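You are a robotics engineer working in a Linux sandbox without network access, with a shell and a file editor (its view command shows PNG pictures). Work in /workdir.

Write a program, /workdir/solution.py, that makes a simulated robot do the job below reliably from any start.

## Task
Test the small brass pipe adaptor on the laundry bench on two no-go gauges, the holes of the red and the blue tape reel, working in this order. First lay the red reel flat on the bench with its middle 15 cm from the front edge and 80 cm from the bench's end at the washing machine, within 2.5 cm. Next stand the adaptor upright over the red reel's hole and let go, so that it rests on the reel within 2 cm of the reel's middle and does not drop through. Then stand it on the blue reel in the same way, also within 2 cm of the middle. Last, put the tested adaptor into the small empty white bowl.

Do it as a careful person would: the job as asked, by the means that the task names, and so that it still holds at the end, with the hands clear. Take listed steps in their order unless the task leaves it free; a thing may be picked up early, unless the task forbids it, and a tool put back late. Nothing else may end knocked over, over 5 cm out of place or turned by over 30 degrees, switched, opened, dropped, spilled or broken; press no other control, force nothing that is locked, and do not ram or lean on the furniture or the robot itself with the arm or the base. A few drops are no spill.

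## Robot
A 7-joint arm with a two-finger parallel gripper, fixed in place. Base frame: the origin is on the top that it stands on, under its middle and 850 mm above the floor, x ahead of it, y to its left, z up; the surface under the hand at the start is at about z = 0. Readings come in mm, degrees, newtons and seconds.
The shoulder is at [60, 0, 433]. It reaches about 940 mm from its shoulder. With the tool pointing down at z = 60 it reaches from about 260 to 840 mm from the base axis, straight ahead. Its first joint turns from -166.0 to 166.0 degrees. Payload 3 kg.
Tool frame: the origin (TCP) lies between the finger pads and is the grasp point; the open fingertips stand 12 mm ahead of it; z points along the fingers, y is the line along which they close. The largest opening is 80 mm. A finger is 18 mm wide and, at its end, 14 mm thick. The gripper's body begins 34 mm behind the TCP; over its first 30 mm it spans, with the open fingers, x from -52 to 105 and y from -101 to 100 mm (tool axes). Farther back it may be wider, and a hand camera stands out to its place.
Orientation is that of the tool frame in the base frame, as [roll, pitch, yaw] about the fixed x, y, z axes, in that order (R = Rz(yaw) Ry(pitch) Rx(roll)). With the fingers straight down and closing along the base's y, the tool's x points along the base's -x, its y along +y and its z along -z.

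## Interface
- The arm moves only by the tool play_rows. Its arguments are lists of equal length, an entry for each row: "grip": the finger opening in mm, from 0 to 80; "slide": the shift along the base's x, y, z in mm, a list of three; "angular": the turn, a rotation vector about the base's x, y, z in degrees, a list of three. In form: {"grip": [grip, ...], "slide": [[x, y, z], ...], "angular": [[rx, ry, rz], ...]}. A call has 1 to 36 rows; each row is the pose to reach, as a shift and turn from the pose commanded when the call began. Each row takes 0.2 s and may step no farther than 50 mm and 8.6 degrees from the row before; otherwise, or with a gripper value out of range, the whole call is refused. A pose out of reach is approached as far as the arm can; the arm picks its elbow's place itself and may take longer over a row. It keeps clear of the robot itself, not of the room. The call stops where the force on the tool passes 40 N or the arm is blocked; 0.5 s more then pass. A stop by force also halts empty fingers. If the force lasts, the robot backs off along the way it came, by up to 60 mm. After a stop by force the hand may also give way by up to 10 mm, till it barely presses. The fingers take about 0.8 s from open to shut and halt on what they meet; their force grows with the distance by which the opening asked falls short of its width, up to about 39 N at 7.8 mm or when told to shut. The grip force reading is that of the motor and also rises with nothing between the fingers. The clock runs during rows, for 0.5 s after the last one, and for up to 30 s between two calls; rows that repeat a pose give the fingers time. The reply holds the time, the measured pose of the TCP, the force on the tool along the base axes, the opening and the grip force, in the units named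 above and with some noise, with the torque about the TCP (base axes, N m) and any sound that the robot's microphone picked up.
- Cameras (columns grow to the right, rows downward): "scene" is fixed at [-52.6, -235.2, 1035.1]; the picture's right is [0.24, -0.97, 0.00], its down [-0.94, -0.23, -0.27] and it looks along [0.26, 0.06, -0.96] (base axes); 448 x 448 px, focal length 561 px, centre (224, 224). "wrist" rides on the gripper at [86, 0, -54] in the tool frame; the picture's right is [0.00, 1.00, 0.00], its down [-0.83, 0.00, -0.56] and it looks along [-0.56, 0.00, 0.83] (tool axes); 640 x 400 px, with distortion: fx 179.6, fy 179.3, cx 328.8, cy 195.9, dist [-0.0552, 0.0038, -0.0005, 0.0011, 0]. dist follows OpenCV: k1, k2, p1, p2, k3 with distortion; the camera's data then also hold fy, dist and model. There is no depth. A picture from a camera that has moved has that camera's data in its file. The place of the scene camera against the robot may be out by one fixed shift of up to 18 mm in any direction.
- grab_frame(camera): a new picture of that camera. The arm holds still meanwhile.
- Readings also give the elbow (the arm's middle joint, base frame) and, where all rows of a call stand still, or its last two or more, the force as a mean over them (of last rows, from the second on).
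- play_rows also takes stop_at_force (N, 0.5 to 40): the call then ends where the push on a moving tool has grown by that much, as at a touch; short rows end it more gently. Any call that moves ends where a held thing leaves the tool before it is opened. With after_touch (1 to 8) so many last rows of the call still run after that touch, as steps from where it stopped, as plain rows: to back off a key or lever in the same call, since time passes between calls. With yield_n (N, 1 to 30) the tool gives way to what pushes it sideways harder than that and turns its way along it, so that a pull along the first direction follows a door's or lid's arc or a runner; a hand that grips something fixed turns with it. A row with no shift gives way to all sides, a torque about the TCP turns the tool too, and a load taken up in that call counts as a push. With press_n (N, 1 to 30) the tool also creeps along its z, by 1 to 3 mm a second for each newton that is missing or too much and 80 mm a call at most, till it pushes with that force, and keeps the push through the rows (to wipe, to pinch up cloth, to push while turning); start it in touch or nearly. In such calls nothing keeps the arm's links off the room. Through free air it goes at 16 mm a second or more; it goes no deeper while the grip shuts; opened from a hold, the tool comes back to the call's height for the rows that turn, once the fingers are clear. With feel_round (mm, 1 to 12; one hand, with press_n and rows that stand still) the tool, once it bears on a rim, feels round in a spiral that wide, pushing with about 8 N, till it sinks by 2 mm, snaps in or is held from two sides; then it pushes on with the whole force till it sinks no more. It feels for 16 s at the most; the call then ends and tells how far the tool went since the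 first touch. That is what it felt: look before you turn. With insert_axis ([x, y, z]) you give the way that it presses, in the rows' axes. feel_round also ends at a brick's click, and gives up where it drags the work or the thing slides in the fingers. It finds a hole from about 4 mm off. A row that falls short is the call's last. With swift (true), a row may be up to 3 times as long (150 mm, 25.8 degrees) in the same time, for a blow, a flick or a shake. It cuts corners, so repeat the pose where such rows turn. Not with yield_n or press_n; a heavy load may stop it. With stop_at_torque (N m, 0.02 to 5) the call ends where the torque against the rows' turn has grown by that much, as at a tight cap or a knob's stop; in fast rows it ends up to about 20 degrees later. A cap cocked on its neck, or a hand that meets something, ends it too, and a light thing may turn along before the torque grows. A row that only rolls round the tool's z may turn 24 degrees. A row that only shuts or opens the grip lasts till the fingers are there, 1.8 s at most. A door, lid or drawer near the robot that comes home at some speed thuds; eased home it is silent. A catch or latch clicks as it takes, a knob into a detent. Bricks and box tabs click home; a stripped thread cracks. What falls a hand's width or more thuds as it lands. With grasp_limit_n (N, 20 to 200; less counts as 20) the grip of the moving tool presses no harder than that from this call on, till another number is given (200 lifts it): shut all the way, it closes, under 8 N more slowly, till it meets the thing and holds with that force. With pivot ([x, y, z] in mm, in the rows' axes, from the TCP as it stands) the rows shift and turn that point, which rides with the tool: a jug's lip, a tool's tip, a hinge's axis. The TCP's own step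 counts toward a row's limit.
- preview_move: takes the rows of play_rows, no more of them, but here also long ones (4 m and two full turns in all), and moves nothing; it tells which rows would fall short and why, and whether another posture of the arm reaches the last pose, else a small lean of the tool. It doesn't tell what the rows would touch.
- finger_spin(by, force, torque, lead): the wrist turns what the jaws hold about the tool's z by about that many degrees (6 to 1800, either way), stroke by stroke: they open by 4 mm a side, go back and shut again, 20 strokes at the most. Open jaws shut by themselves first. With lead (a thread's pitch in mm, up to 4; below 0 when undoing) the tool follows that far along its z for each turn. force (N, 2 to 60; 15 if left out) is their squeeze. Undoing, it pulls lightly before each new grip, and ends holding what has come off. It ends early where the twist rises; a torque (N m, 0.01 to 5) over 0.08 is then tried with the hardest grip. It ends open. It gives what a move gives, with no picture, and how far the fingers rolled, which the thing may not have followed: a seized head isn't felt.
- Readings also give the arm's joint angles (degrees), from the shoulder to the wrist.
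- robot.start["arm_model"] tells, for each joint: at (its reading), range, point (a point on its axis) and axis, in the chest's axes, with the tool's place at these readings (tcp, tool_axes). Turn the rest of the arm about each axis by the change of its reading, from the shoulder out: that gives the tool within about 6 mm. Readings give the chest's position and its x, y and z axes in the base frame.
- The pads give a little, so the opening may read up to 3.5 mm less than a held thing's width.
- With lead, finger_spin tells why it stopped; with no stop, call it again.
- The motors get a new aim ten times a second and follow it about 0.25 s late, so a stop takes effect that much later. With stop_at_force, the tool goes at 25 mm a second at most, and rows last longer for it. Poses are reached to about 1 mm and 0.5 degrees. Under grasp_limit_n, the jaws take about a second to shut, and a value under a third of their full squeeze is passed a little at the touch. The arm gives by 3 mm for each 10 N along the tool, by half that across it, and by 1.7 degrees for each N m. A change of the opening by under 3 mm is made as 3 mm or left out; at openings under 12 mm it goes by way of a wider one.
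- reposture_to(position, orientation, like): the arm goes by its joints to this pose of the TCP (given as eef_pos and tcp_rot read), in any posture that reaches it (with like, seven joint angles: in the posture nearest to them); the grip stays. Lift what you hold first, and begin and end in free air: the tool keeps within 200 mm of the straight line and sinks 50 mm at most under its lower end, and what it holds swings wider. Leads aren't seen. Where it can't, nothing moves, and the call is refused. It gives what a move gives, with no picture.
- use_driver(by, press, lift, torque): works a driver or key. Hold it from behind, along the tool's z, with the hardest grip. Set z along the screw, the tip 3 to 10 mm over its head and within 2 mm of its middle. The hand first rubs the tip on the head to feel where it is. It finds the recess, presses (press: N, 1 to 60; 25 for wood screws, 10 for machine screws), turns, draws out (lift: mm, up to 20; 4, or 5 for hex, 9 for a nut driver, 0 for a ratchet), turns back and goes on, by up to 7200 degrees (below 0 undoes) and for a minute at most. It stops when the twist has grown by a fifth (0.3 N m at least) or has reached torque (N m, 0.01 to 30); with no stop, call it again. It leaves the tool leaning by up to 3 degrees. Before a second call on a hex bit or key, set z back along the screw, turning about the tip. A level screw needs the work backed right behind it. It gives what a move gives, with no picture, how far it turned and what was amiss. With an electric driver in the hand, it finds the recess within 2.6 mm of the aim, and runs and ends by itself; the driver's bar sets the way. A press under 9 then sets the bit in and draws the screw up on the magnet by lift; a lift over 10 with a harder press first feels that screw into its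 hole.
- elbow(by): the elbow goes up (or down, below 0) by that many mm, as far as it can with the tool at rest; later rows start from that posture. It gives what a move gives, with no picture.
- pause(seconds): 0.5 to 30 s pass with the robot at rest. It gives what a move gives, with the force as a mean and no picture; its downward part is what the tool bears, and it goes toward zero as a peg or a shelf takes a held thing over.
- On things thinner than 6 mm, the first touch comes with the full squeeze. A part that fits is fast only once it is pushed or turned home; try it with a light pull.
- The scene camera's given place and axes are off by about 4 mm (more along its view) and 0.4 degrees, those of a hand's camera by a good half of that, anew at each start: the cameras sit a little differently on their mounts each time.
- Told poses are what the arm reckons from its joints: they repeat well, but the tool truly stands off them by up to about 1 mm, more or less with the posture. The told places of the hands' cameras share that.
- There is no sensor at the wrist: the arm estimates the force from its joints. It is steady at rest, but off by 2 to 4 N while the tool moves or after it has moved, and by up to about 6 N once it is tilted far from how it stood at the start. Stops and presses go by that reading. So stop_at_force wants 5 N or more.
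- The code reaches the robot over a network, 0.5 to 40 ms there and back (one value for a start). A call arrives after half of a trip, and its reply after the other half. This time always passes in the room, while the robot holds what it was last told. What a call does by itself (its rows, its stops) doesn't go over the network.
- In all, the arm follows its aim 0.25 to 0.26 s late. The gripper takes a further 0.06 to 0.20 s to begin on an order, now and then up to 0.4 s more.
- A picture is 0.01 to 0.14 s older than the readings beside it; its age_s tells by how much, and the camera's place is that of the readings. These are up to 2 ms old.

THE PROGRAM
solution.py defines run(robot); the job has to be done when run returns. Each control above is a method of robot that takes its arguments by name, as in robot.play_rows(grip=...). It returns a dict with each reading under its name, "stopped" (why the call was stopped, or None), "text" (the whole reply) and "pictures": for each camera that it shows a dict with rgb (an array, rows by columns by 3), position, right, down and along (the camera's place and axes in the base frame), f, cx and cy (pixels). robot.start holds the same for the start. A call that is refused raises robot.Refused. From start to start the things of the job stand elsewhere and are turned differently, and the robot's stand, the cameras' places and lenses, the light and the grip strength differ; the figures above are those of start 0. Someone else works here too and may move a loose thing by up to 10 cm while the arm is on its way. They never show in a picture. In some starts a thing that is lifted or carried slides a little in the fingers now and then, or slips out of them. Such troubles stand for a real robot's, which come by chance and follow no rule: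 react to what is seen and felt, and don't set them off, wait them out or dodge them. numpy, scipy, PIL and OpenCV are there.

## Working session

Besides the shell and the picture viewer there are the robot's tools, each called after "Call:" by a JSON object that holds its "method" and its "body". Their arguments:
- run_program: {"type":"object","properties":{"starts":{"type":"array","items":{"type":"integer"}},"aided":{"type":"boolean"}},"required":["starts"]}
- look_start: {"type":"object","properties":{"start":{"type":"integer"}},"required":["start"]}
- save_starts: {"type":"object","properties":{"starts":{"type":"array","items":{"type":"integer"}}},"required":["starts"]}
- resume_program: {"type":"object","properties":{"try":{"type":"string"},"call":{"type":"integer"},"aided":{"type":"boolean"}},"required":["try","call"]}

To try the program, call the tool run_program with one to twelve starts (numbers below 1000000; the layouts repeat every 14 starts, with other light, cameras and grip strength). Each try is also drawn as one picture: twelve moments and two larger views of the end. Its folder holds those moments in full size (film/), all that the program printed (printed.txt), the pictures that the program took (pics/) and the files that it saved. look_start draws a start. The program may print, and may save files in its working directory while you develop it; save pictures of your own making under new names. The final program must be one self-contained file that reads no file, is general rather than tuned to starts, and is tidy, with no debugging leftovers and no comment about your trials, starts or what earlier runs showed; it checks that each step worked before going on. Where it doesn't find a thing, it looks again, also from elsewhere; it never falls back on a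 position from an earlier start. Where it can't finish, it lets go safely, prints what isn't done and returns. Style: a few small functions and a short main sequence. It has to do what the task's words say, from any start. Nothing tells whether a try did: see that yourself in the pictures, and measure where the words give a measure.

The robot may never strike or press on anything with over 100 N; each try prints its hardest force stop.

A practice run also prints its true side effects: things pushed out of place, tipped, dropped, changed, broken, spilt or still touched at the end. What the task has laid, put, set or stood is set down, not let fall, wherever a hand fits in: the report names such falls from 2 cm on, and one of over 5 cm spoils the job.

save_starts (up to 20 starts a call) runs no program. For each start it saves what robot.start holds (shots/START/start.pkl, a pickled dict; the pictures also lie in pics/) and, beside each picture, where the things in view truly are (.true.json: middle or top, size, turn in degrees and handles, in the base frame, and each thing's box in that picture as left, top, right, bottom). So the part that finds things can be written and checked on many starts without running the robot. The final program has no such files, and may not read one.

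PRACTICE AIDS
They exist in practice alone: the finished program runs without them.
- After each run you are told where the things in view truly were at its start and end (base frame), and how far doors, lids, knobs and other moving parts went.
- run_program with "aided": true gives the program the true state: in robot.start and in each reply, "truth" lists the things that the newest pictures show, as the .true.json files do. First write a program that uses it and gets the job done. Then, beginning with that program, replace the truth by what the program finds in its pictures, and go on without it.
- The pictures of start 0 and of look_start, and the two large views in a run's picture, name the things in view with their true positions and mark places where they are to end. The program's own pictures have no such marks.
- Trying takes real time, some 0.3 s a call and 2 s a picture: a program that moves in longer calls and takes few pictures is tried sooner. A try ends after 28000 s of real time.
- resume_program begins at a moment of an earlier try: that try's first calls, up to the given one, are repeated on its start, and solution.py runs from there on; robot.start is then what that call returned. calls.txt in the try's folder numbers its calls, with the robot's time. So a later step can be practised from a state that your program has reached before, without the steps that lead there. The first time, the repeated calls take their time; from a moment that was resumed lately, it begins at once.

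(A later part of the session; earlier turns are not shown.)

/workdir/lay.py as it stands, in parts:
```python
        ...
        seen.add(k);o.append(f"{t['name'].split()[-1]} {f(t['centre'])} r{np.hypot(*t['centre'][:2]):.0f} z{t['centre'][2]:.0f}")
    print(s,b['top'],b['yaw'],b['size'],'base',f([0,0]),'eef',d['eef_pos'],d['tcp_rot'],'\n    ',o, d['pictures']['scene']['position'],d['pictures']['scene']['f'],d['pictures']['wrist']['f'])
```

View /workdir/pics/o.png

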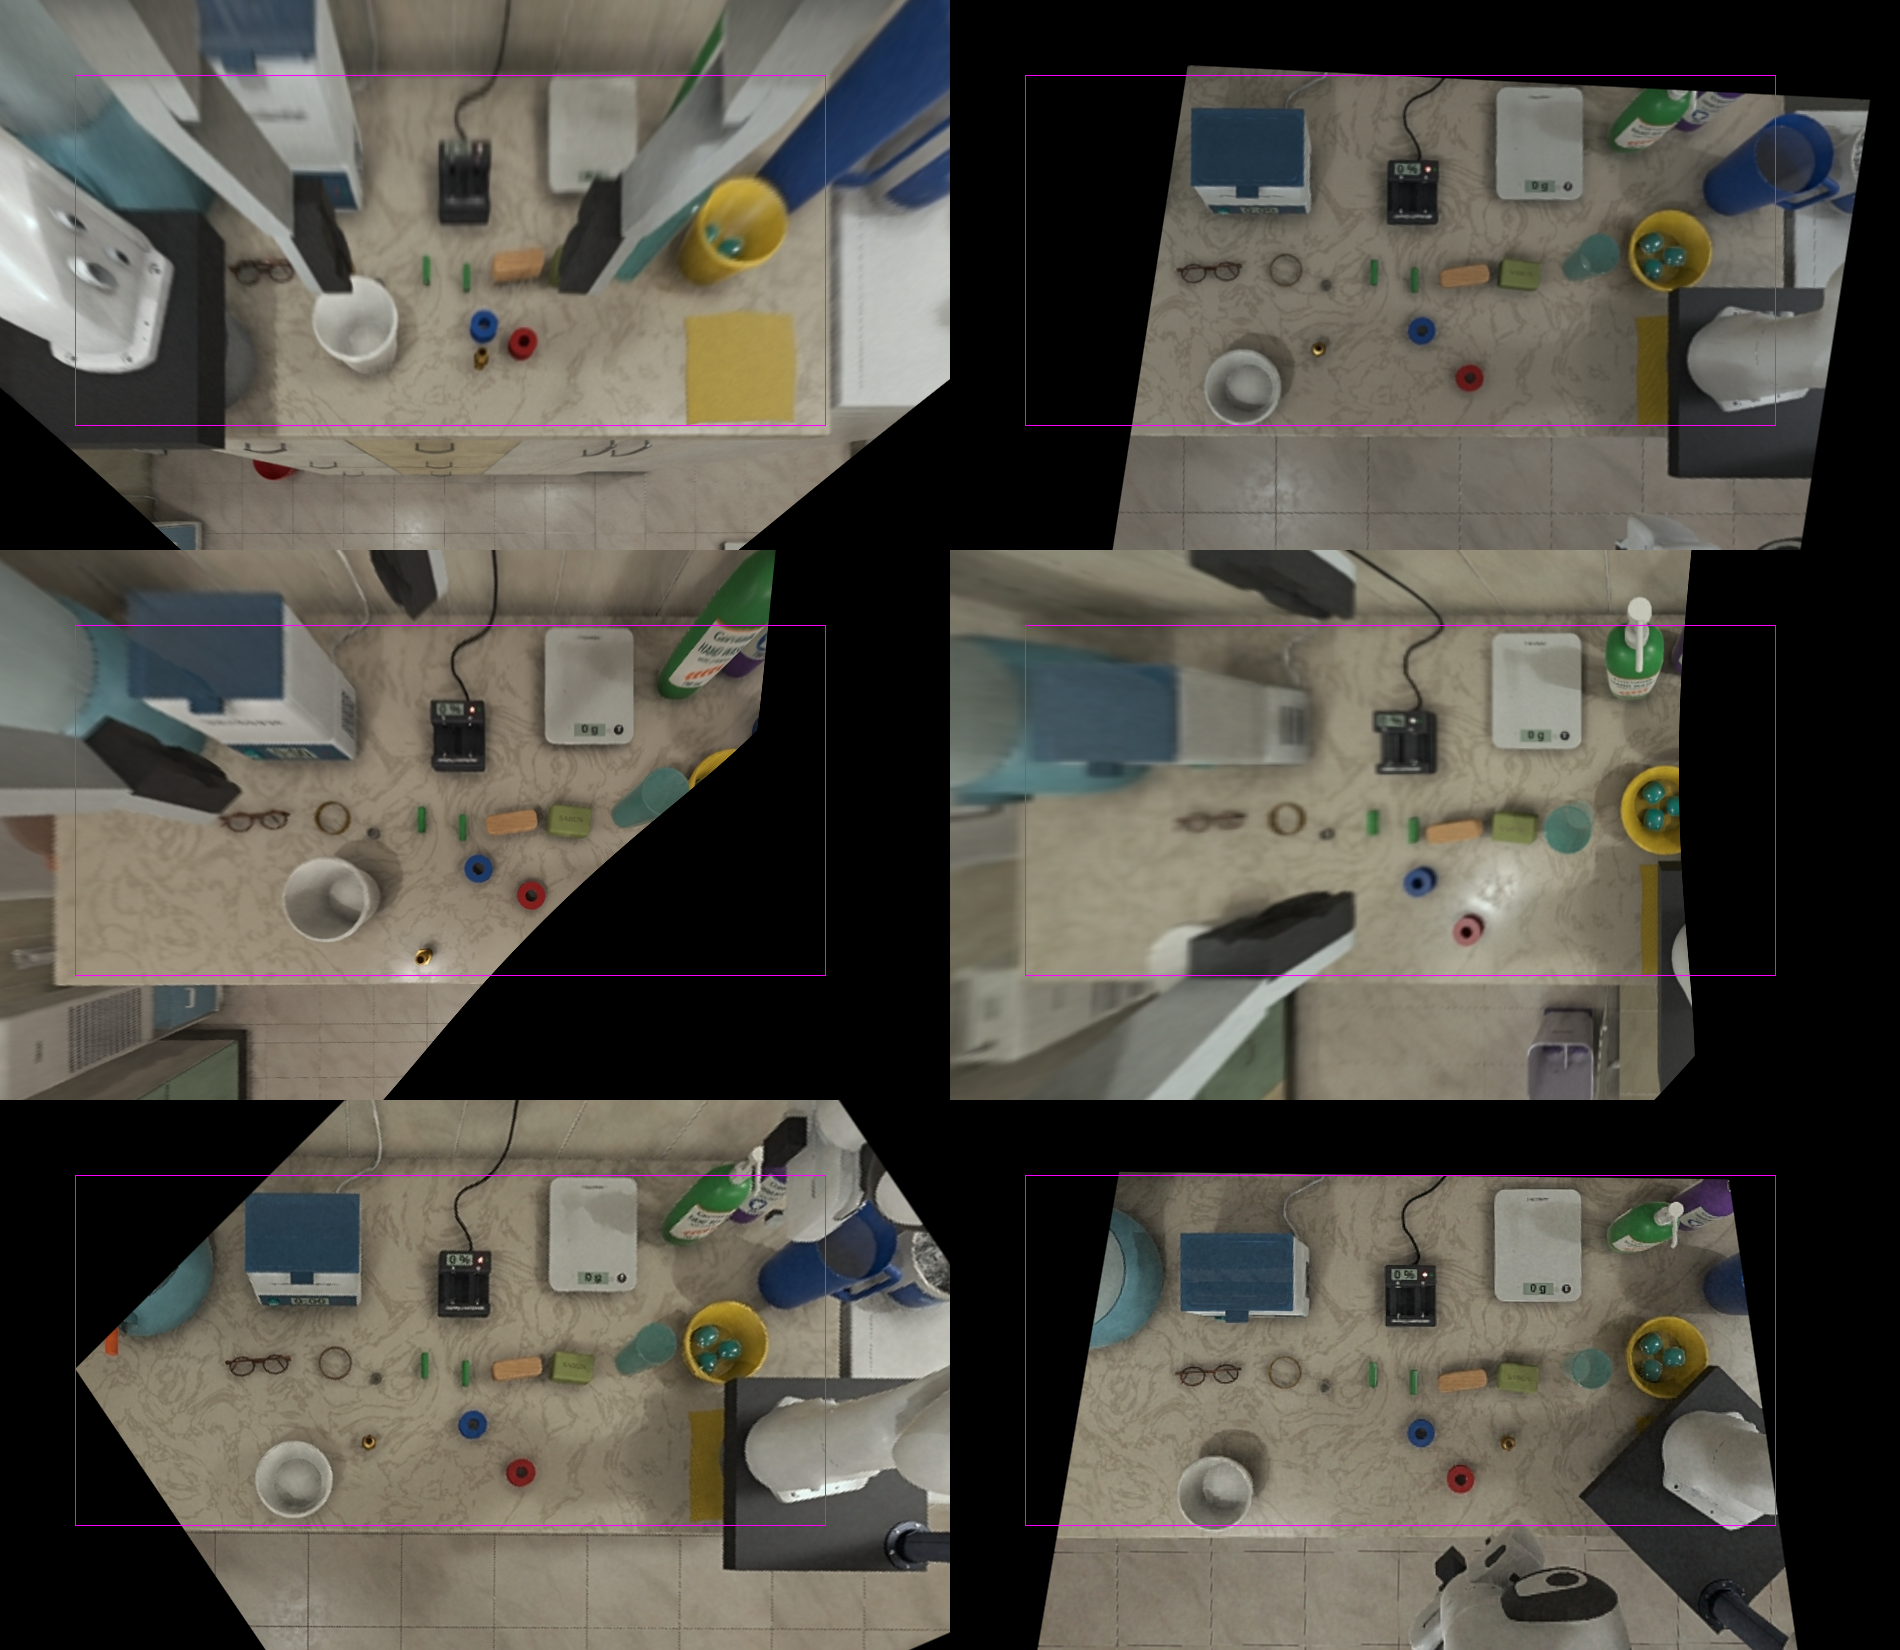

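```bash
cd /workdir; cat > xlib.py <<'E'
import numpy as np, cv2, pickle
from scipy.spatial.transform import Rotation as Rot
DOWN=np.diag([-1.,1,-1])
def Rz(a): return Rot.from_euler('z',a,degrees=True).as_matrix()
def Ry(a): return Rot.from_euler('y',a,degrees=True).as_matrix()
def Rx(a): return Rot.from_euler('x',a,degrees=True).as_matrix()
class A:
    def __init__(s,robot):
        s.r=robot;s.o=robot.start;s.g=80;s.shots=[]
    @property
    def p(s): return np.array(s.o['eef_pos'])
    @property
    def R(s): return Rot.from_euler('xyz',s.o['tcp_rot'],degrees=True).as_matrix()
    def move(s,p,R=None,g=None,step=40,**k):
        R=s.R if R is None else R
        if g is not None: s.g=g
        d=np.array(p,float)-s.p;w=Rot.from_matrix(R@s.R.T).as_rotvec(degrees=True)
        n=int(max(1,np.ceil(np.linalg.norm(d)/step),np.ceil(np.linalg.norm(w)/8)))
        n=min(n,36)
        t=np.arange(1,n+1)/n
        s.o=s.r.play_rows(grip=[s.g]*n,slide=np.outer(t,d).tolist(),angular=np.outer(t,w).tolist(),**k)
        print('move',np.round(p),'->',s.o['eef_pos'],s.o['tcp_rot'],s.o['joint angles'],s.o['stopped'],list(s.o['pictures']))
    def post(s,p,R,like=None):
        k={} if like is None else {'like':like}
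        s.o=s.r.reposture_to(position=list(map(float,p)),orientation=Rot.from_matrix(R).as_euler('xyz',degrees=True).tolist(),**k)
        print('post',np.round(p),'->',s.o['eef_pos'],s.o['tcp_rot'],s.o['joint angles'],s.o['stopped'])
    def shot(s,cam='wrist'):
        o=s.r.grab_frame(camera=cam);s.shots.append(o);return o
def things(o):
    return o['truth']
E
cat xlib.py > solution.py; cat >> solution.py <<'E'
def run(robot):
    a=A(robot)
    print(robot.start['truth'])
    T=robot.start['truth']
    if isinstance(T,dict): T=T['things']
    fit=np.array([t['centre'] for t in T if 'fitting' in t['name']][0])
    reel=[np.array(t['centre']) for t in T if 'reel' in t['name']]
    a.move([500,0,330],DOWN);print(a.o['text']);o=a.shot();print(o['text'],list(o))
    a.move([*fit[:2],120],DOWN);a.shot()
    a.move([*fit[:2],60],DOWN);a.shot()
    a.move([*fit[:2],25],DOWN);a.shot()
    a.move([*fit[:2],120],DOWN)
    a.move([*reel[0][:2],120],DOWN);a.shot()
    a.move([*reel[0][:2],45],DOWN);a.shot()
    a.move([*reel[0][:2],200],DOWN)
    c=robot.start['pictures']['scene']
    P=np.array(c['position'])+np.array(c['along'])*520
    print(P)
    a.move([600,50,400],DOWN)
    a.move(P+[60,0,0],Ry(-85)@DOWN);a.shot('scene')
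    a.move(P+[60,0,0],Rx(90)@Ry(-85)@DOWN);a.shot('scene')
    a.move(P+[60,0,0],Rx(135)@Ry(-85)@DOWN);a.shot('scene')
    a.move(P+[60,0,0],Rx(180)@Ry(-85)@DOWN);a.shot('scene')
    pickle.dump(a.shots,open('shots.pkl','wb'))
E
```

```text
(no output)
```

Call:
{"method": "run_program", "body": {"starts": [2], "aided": true}}

```text
start 2: the program ran to its end; ended at 28 s after 23 calls; force stops 0; side effects: none; picture: runs/003_start2/film.png
truly, at the start (base frame, mm): thread tape reel middle [324.0, 337.0, 8.0], turned -127.0 degrees; laundry bench top [576.0, 265.0, 0.0], turned -135.0 degrees; brass pipe fitting middle [342.0, 503.0, 17.0], turned -105.0 degrees; thread tape reel middle [431.0, 346.0, 8.0], turned -135.0 degrees; small bowl middle [509.0, 604.0, 33.0], turned -164.0 degrees
truly, at the end (base frame, mm): laundry bench top [576.0, 265.0, 0.0], turned -135.0 degrees; brass pipe fitting middle [342.0, 503.0, 17.0], turned -105.0 degrees; thread tape reel middle [431.0, 346.0, 8.0], turned -135.0 degrees; small bowl middle [509.0, 604.0, 33.0], turned -164.0 degrees
truly, parts that move: washing liquid dispenser pump slides from 0 (shut) to 13 (open) mm: -0 at the start, -0 to -0 on the way, -0 at the end; dosing scale tare button slides from 0 (shut) to 2 (open) mm: -0 at the start, -0 to -0 on the way, -0 at the end; top mending drawer slides from 0 (shut) to 430 (open) mm: 0 at the start, 0 to 0 on the way, 0 at the end; right charger spring contact slides from 0 (shut) to 4 (open) mm: -0 at the start, -0 to -0 on the way, -0 at the end
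hread tape reel', 'centre': [431.0, 346.0, 8.0], 'size': [54.0, 54.0, 15.0], 'yaw': -135.0, 'tilt': 0, 'foot_top_z': [0.0, 15.0]}, {'name': 'small bowl', 'centre': [509.0, 604.0, 33.0], 'size': [136.0, 133.0, 66.0], 'yaw': -164.0, 'tilt': 0, 'foot_top_z': [0.0, 66.0]}]
move [500   0 330] -> [499.8, -0.2, 330.0] [179.8, -0.2, 179.9] [48.5, -14.6, -49.1, 145.7, -15.3, 45.1, 11.4] None []
time_s: 3.7
eef_pos: [499.8, -0.2, 330.0]
tcp_rot: [179.8, -0.2, 179.9]
ft_force: [0.0, 0.2, 1.7]
moment: [-0.17, -0.05, 0.0]
width: 80.0
finger_force: 0.0
joint angles: [48.5, -14.6, -49.1, 145.7, -15.3, 45.1, 11.4]
elbow: [89.2, -62.2, 752.1]
joints allow a turn about the tool's z of: [110.0, -250.0]
chest position: [-0.1, 0.0, 432.9]
chest axes: [[1.0, 0.0, 0.0], [0.0, 1.0, 0.0], [0.0, 0.0, 1.0]]
taken ['stopped', 'text', 'taken', 'truth', 'pictures']
move [342. 503. 120.] -> [341.5, 503.4, 119.7] [-179.8, 0.0, 179.8] [76.4, 37.3, -14.2, 118.5, 19.2, 26.6, 47.9] None []
move [342. 503.  60.] -> [342.3, 502.7, 60.2] [179.9, 0.0, -179.7] [74.6, 45.7, -11.7, 114.8, 23.2, 21.6, 44.3] None []
move [342. 503.  25.] -> [342.6, 503.8, 26.3] [-179.9, 0.4, 179.8] [73.7, 50.9, -10.5, 111.7, 23.8, 19.4, 44.6] None []
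move [342. 503. 120.] -> [341.6, 502.8, 118.9] [-180.0, -0.2, -179.7] [76.8, 37.4, -14.5, 118.5, 20.3, 26.5, 46.4] None []
move [324. 337. 120.] -> [324.2, 336.1, 120.5] [179.9, 0.3, 179.9] [67.9, 23.3, -11.0, 147.5, 24.1, 10.2, 34.1] None []
move [324. 337.  45.] -> [324.0, 338.1, 44.4] [179.9, -0.4, 179.9] [58.3, 37.5, -0.8, 141.1, 28.3, 1.8, 29.4] None []
move [324. 337. 200.] -> [323.7, 336.4, 200.1] [-179.8, -0.1, 180.0] [77.5, 8.5, -23.9, 150.9, 9.1, 21.8, 45.4] None []
[436.844 469.132 457.44 ]
move [600  50 400] -> [578.4, 74.7, 384.2] [-179.9, -0.2, -179.3] [59.5, -1.5, -51.1, 126.9, -1.4, 54.3, 8.6] stopped in row 12: the arm was blocked; the commanded pose is now the measured one []
move [497. 469. 457.] -> [577.0, 73.8, 383.9] [180.0, -0.3, -179.5] [89.0, -6.5, -79.7, 127.0, -7.9, 54.7, 13.5] stopped in row 1: the arm was blocked (hand on something outside); the commanded pose is now the measured one []
move [497. 469. 457.] -> [499.5, 460.0, 456.0] [91.8, 1.6, 96.7] [129.3, 87.3, -81.9, 124.7, 74.9, -6.7, 105.8] None []
move [497. 469. 457.] -> [497.8, 462.8, 456.0] [90.6, -7.8, 96.2] [129.8, 92.7, -83.5, 124.3, 76.4, -3.4, 117.3] None []
move [497. 469. 457.] -> [498.5, 461.7, 455.7] [89.7, -15.7, 96.8] [129.8, 98.4, -85.1, 122.6, 87.1, 0.2, 118.3] None []
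```

View /workdir/runs/003_start2/film.png

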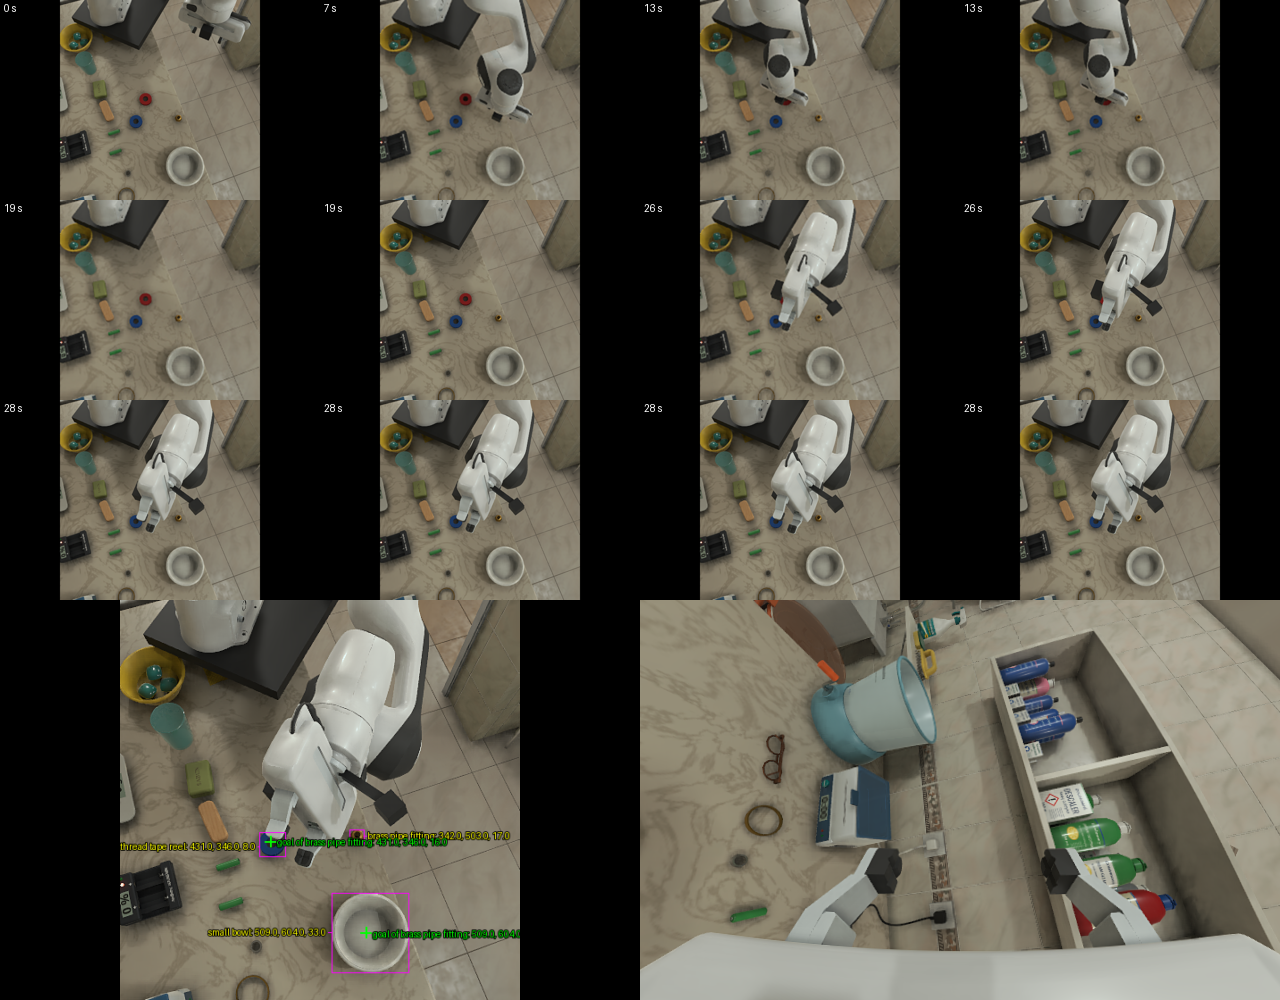

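```bash
cd /workdir; ls runs/003_start2 runs/003_start2/*/; cat runs/003_start2/calls.txt | cut -c1-200
```

```text
runs/003_start2:
calls.txt
film
film.png
pics
printed.txt
shots.pkl
solution.py

runs/003_start2/film/:
00_0s.png
01_7s.png
02_13s.png
03_13s.png
04_19s.png
05_19s.png
06_26s.png
07_26s.png
08_28s.png
09_28s.png
10_28s.png
11_28s.png

runs/003_start2/pics/:
000_scene.json
000_scene.png
000_wrist.json
000_wrist.png
002_wrist.json
002_wrist.png
005_wrist.json
005_wrist.png
007_wrist.json
007_wrist.png
009_wrist.json
009_wrist.png
012_wrist.json
012_wrist.png
015_wrist.json
015_wrist.png
020_scene.json
020_scene.png
023_scene.json
023_scene.png
025_scene.json
025_scene.png
027_scene.json
027_scene.png
1 3.7 s play_rows
2 3.7 s grab_frame
3 7.3 s play_rows
4 7.3 s grab_frame
5 8.3 s play_rows
6 8.4 s grab_frame
7 9.1 s play_rows
8 9.1 s grab_frame
9 10.3 s play_rows
10 11.8 s play_rows
11 11.8 s grab_frame
12 12.8 s play_rows
13 12.8 s grab_frame
14 14.3 s play_rows
15 17.3 s play_rows
16 18.8 s play_rows
17 18.8 s grab_frame
18 25.9 s play_rows
19 25.9 s grab_frame
20 27.5 s play_rows
21 27.6 s grab_frame
22 28.5 s play_rows
23 28.5 s grab_frame
```

```bash
cd /workdir; python3 -c "
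from PIL import Image
d='runs/003_start2/pics/'
im=Image.new('RGB',(640*3,400*2))
for i,n in enumerate(['002','005','007','009','012','015']):
    im.paste(Image.open(d+n+'_wrist.png'),(640*(i%3),400*(i//3)))
im.save('pics/a.png')
im=Image.new('RGB',(1800,1200))
im.paste(Image.open(d+'007_wrist.png').crop((270,140,390,260)).resize((600,600),Image.BICUBIC),(0,0))
im.paste(Image.open(d+'009_wrist.png').crop((270,190,390,310)).resize((600,600),Image.BICUBIC),(600,0))
im.paste(Image.open(d+'015_wrist.png').crop((250,150,410,310)).resize((600,600),Image.BICUBIC),(1200,0))
im.paste(Image.open(d+'020_scene.png').resize((600,600),Image.BICUBIC),(0,600))
im.paste(Image.open(d+'023_scene.png').crop((100,80,340,320)).resize((600,600),Image.BICUBIC),(600,600))
im.paste(Image.open(d+'027_scene.png').crop((100,80,340,320)).resize((600,600),Image.BICUBIC),(1200,600))
im.save('pics/b.png')
"
```

```text
(no output)
```

View /workdir/pics/a.png

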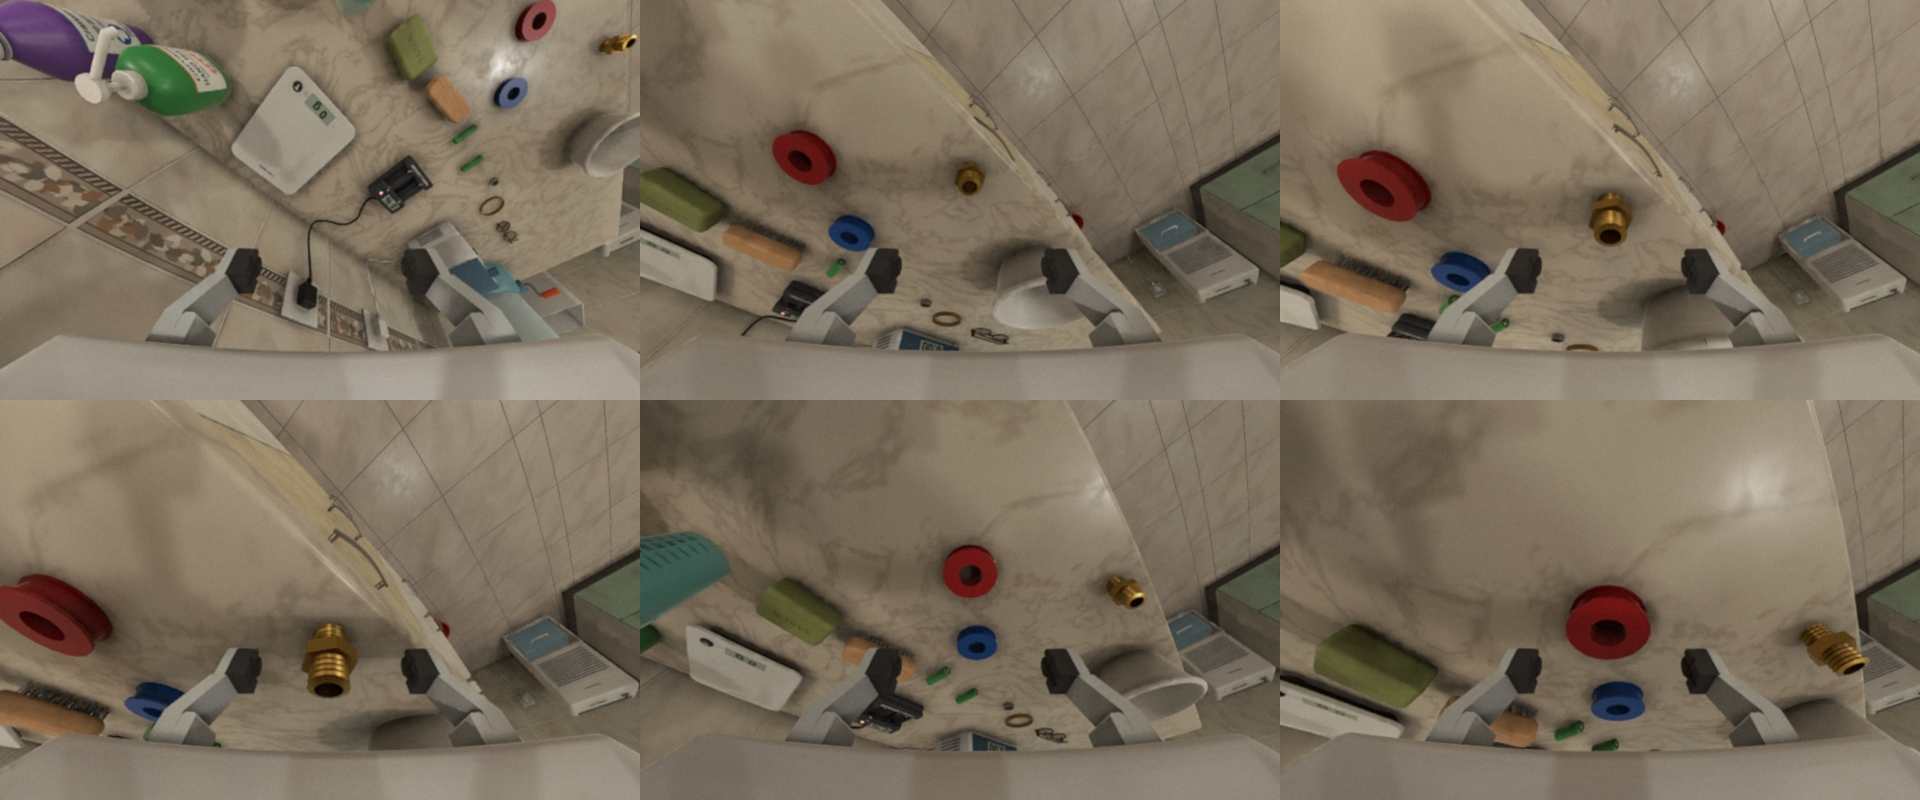

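View /workdir/pics/b.png

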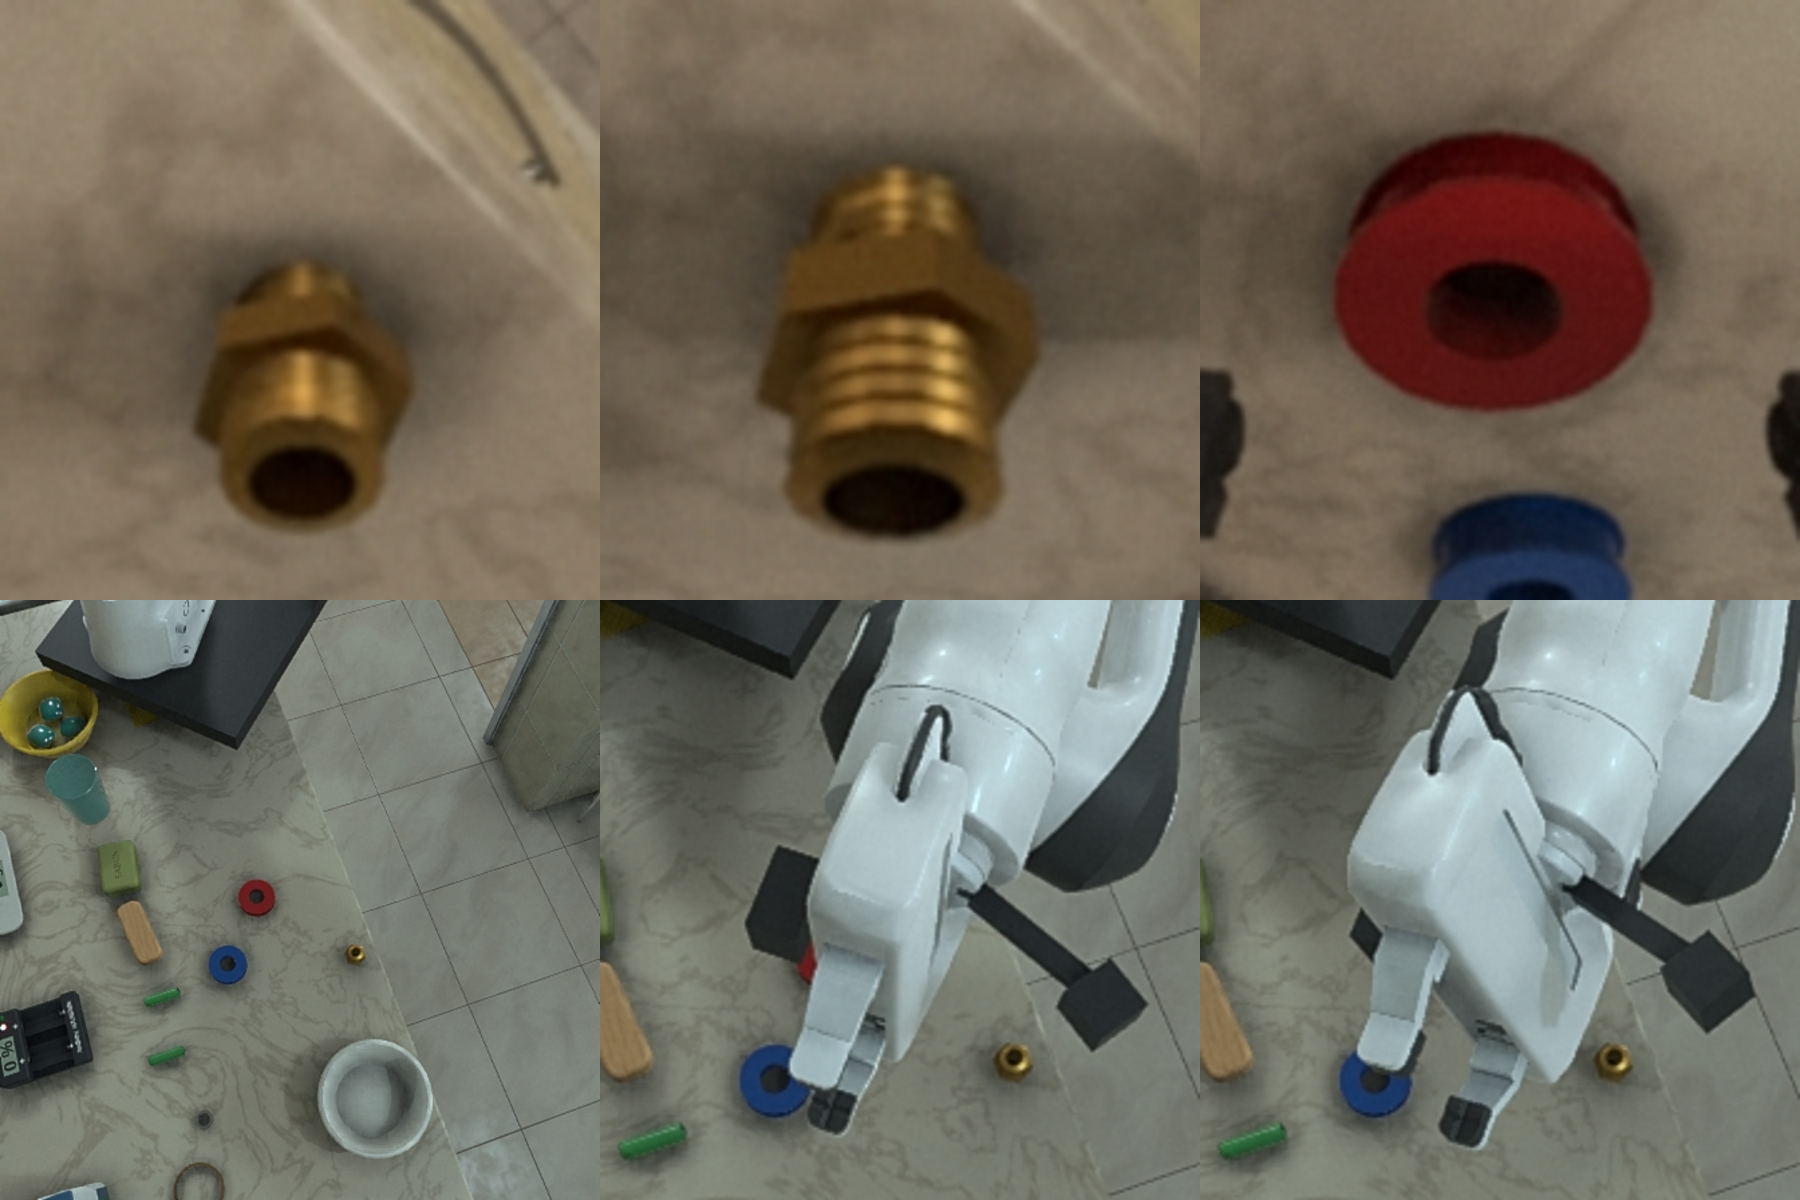

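```bash
cd /workdir; cat xlib.py > solution.py; cat >> solution.py <<'E'
def run(robot):
    a=A(robot)
    T=robot.start['truth']
    fit=np.array([t['centre'] for t in T if 'fitting' in t['name']][0])
    reel=[np.array(t['centre']) for t in T if 'reel' in t['name']]
    def tr(o): print([ (t['name'][-7:],t['centre'],t['yaw'],t['tilt'],t['foot_top_z']) for t in o['truth'] if 'fitting' in t['name'] or 'reel' in t['name']])
    a.move([*fit[:2],120],DOWN)
    a.move([*fit[:2],35]);a.move([*fit[:2],35])
    a.move(a.p,g=0);print(a.o['text']);tr(a.shot())
    a.move([*fit[:2],90]);tr(a.shot())
    for r,off in ((reel[0],0),(reel[1],3)):
        x,y=r[0]+off,r[1]
        a.move([x,y,90]);a.move([x,y,58]);a.move([x,y,58]);tr(a.shot())
        a.move([x,y,30],step=2,stop_at_force=6);print(a.o['text']);tr(a.shot())
        z=a.p[2]
        a.move(a.p,g=60);tr(a.shot())
        a.move([x,y,90]);tr(a.shot())
        a.move([x,y,z]);a.move(a.p,g=0);print(a.o['width']);a.move([x,y,90]);tr(a.shot())
    a.move([*fit[:2],90]);a.move([*fit[:2],30],step=4,stop_at_force=6);a.move(a.p,g=80);a.move([*fit[:2],250]);
    c=robot.start['pictures']['scene']
    P=np.array(c['position'])+np.array(c['along'])*520
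    R=Rz(45)@Ry(-85)@DOWN
    a.move([400,400,380],R)
    a.move(P+[60,40,0],R);a.shot('scene');a.shots[-1]['pose']=(a.p,a.R)
    a.move(P+[60,40,0],R@Rz(-90));a.shot('scene');a.shots[-1]['pose']=(a.p,a.R)
    a.move(P+[60,40,0],R@Rz(-180));a.shot('scene');a.shots[-1]['pose']=(a.p,a.R)
    pickle.dump(a.shots,open('shots.pkl','wb'))
E
```

```text
(no output)
```

Call:
{"method": "run_program", "body": {"starts": [2], "aided": true}}

```text
start 2: the program ran to its end; ended at 44 s after 46 calls; force stops 0; side effects: pressed on bench rack with the arm or base; picture: runs/004_start2/film.png
truly, at the start (base frame, mm): thread tape reel middle [324.0, 337.0, 8.0], turned -127.0 degrees; laundry bench top [576.0, 265.0, 0.0], turned -135.0 degrees; brass pipe fitting middle [342.0, 503.0, 17.0], turned -105.0 degrees; thread tape reel middle [431.0, 346.0, 8.0], turned -135.0 degrees; small bowl middle [509.0, 604.0, 33.0], turned -164.0 degrees
truly, at the end (base frame, mm): laundry bench top [576.0, 265.0, 0.0], turned -135.0 degrees; brass pipe fitting middle [437.0, 348.0, 27.0], turned -108.0 degrees; thread tape reel middle [430.0, 351.0, 8.0], turned -134.0 degrees; small bowl middle [509.0, 604.0, 33.0], turned -164.0 degrees
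truly, parts that move: top mending drawer slides from 0 (shut) to 430 (open) mm: 0 at the start, 0 to 0 on the way, 0 at the end; right charger spring contact slides from 0 (shut) to 4 (open) mm: -0 at the start, -0 to -0 on the way, -0 at the end; dosing scale tare button slides from 0 (shut) to 2 (open) mm: -0 at the start, -0 to -0 on the way, -0 at the end; ultrasonic bath lid turns from 0 (shut) to 105 (open) degrees: -0 at the start, -0 to -0 on the way, -0 at the end; left charger spring contact slides from 0 (shut) to 4 (open) mm: -0 at the start, -0 to -0 on the way, -0 at the end; right arm of the reading glasses turns from 0 (shut) to 92 (open) degrees: -0 at the start, -0 to -0 on the way, -0 at the end
he tool changed by as much as was asked; the commanded pose now lies on the row's line, as far along as the tool got
[('pe reel', [321.0, 341.0, 8.0], -124.0, 0, [0.0, 15.0]), ('fitting', [436.0, 348.0, 33.0], -102.0, 28, [11.0, 54.0]), ('pe reel', [431.0, 347.0, 8.0], -135.0, 0, [0.0, 15.0])]
move [434. 346.  57.] -> [434.1, 345.7, 56.5] [-179.9, -0.1, 179.9] [43.7, 39.6, -0.6, 129.0, 2.0, 11.5, 41.4] None []
[('pe reel', [321.0, 341.0, 8.0], -124.0, 0, [0.0, 15.0]), ('fitting', [437.0, 346.0, 27.0], -109.0, 38, [5.0, 49.0]), ('pe reel', [431.0, 348.0, 8.0], -134.0, 0, [0.0, 15.0])]
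move [434. 346.  90.] -> [434.1, 346.1, 90.3] [180.0, 0.0, 179.8] [44.0, 34.1, -0.9, 131.3, 2.0, 14.6, 41.5] None []
[('pe reel', [321.0, 341.0, 8.0], -124.0, 0, [0.0, 15.0]), ('fitting', [437.0, 346.0, 27.0], -109.0, 38, [5.0, 49.0]), ('pe reel', [431.0, 348.0, 8.0], -134.0, 0, [0.0, 15.0])]
move [434. 346.  57.] -> [434.2, 346.6, 56.8] [-179.9, -0.1, 179.9] [43.8, 39.6, -0.6, 128.8, 2.1, 11.7, 41.4] None []
move [434. 347.  57.] -> [434.5, 347.2, 58.4] [180.0, 0.0, 179.8] [43.8, 39.4, -0.7, 128.9, 2.1, 11.7, 41.4] None []
0.0
move [434. 346.  90.] -> [433.5, 344.9, 88.8] [180.0, -0.1, 179.8] [43.9, 34.3, -0.9, 131.5, 2.0, 14.4, 41.4] None []
[('pe reel', [321.0, 341.0, 8.0], -124.0, 0, [0.0, 15.0]), ('fitting', [437.0, 348.0, 27.0], -108.0, 38, [5.0, 48.0]), ('pe reel', [430.0, 351.0, 8.0], -134.0, 0, [0.0, 15.0])]
move [342. 503.  90.] -> [342.0, 503.7, 90.0] [-179.8, -0.1, 179.8] [62.5, 40.3, -1.5, 117.3, 2.4, 22.7, 59.3] None []
move [342. 503.  30.] -> [342.0, 503.0, 30.0] [-179.9, -0.1, 179.8] [62.0, 49.1, -1.0, 113.1, 2.7, 18.0, 58.9] None []
move [342. 503.  30.] -> [342.0, 503.0, 30.0] [-179.9, -0.1, 179.8] [62.0, 49.1, -1.0, 113.1, 2.7, 18.0, 58.9] None []
move [342. 503. 250.] -> [341.3, 502.1, 250.3] [180.0, -0.1, 179.8] [62.7, 19.3, -2.0, 121.7, 1.2, 39.1, 60.1] None []
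move [400 400 380] -> [394.5, 417.8, 350.2] [162.6, 65.8, -160.5] [-43.7, 62.0, 91.7, 150.9, -150.0, 59.9, 112.4] stopped in row 12: the arm was blocked (forearm on something outside); the commanded pose is now the measured one []
move [497. 509. 457.] -> [498.5, 508.7, 458.9] [178.1, 84.3, -137.6] [-30.2, 49.8, 86.8, 124.5, -163.8, 43.7, 118.8] None []
move [497. 509. 457.] -> [497.4, 509.6, 458.7] [-118.0, 77.6, -73.2] [-28.4, 38.5, 83.4, 123.7, -163.7, 41.0, 118.8] None []
move [497. 509. 457.] -> [497.6, 508.4, 460.4] [-96.6, 36.5, -50.3] [-30.1, 47.7, 86.6, 124.8, -163.5, 44.5, 67.3] None []
```

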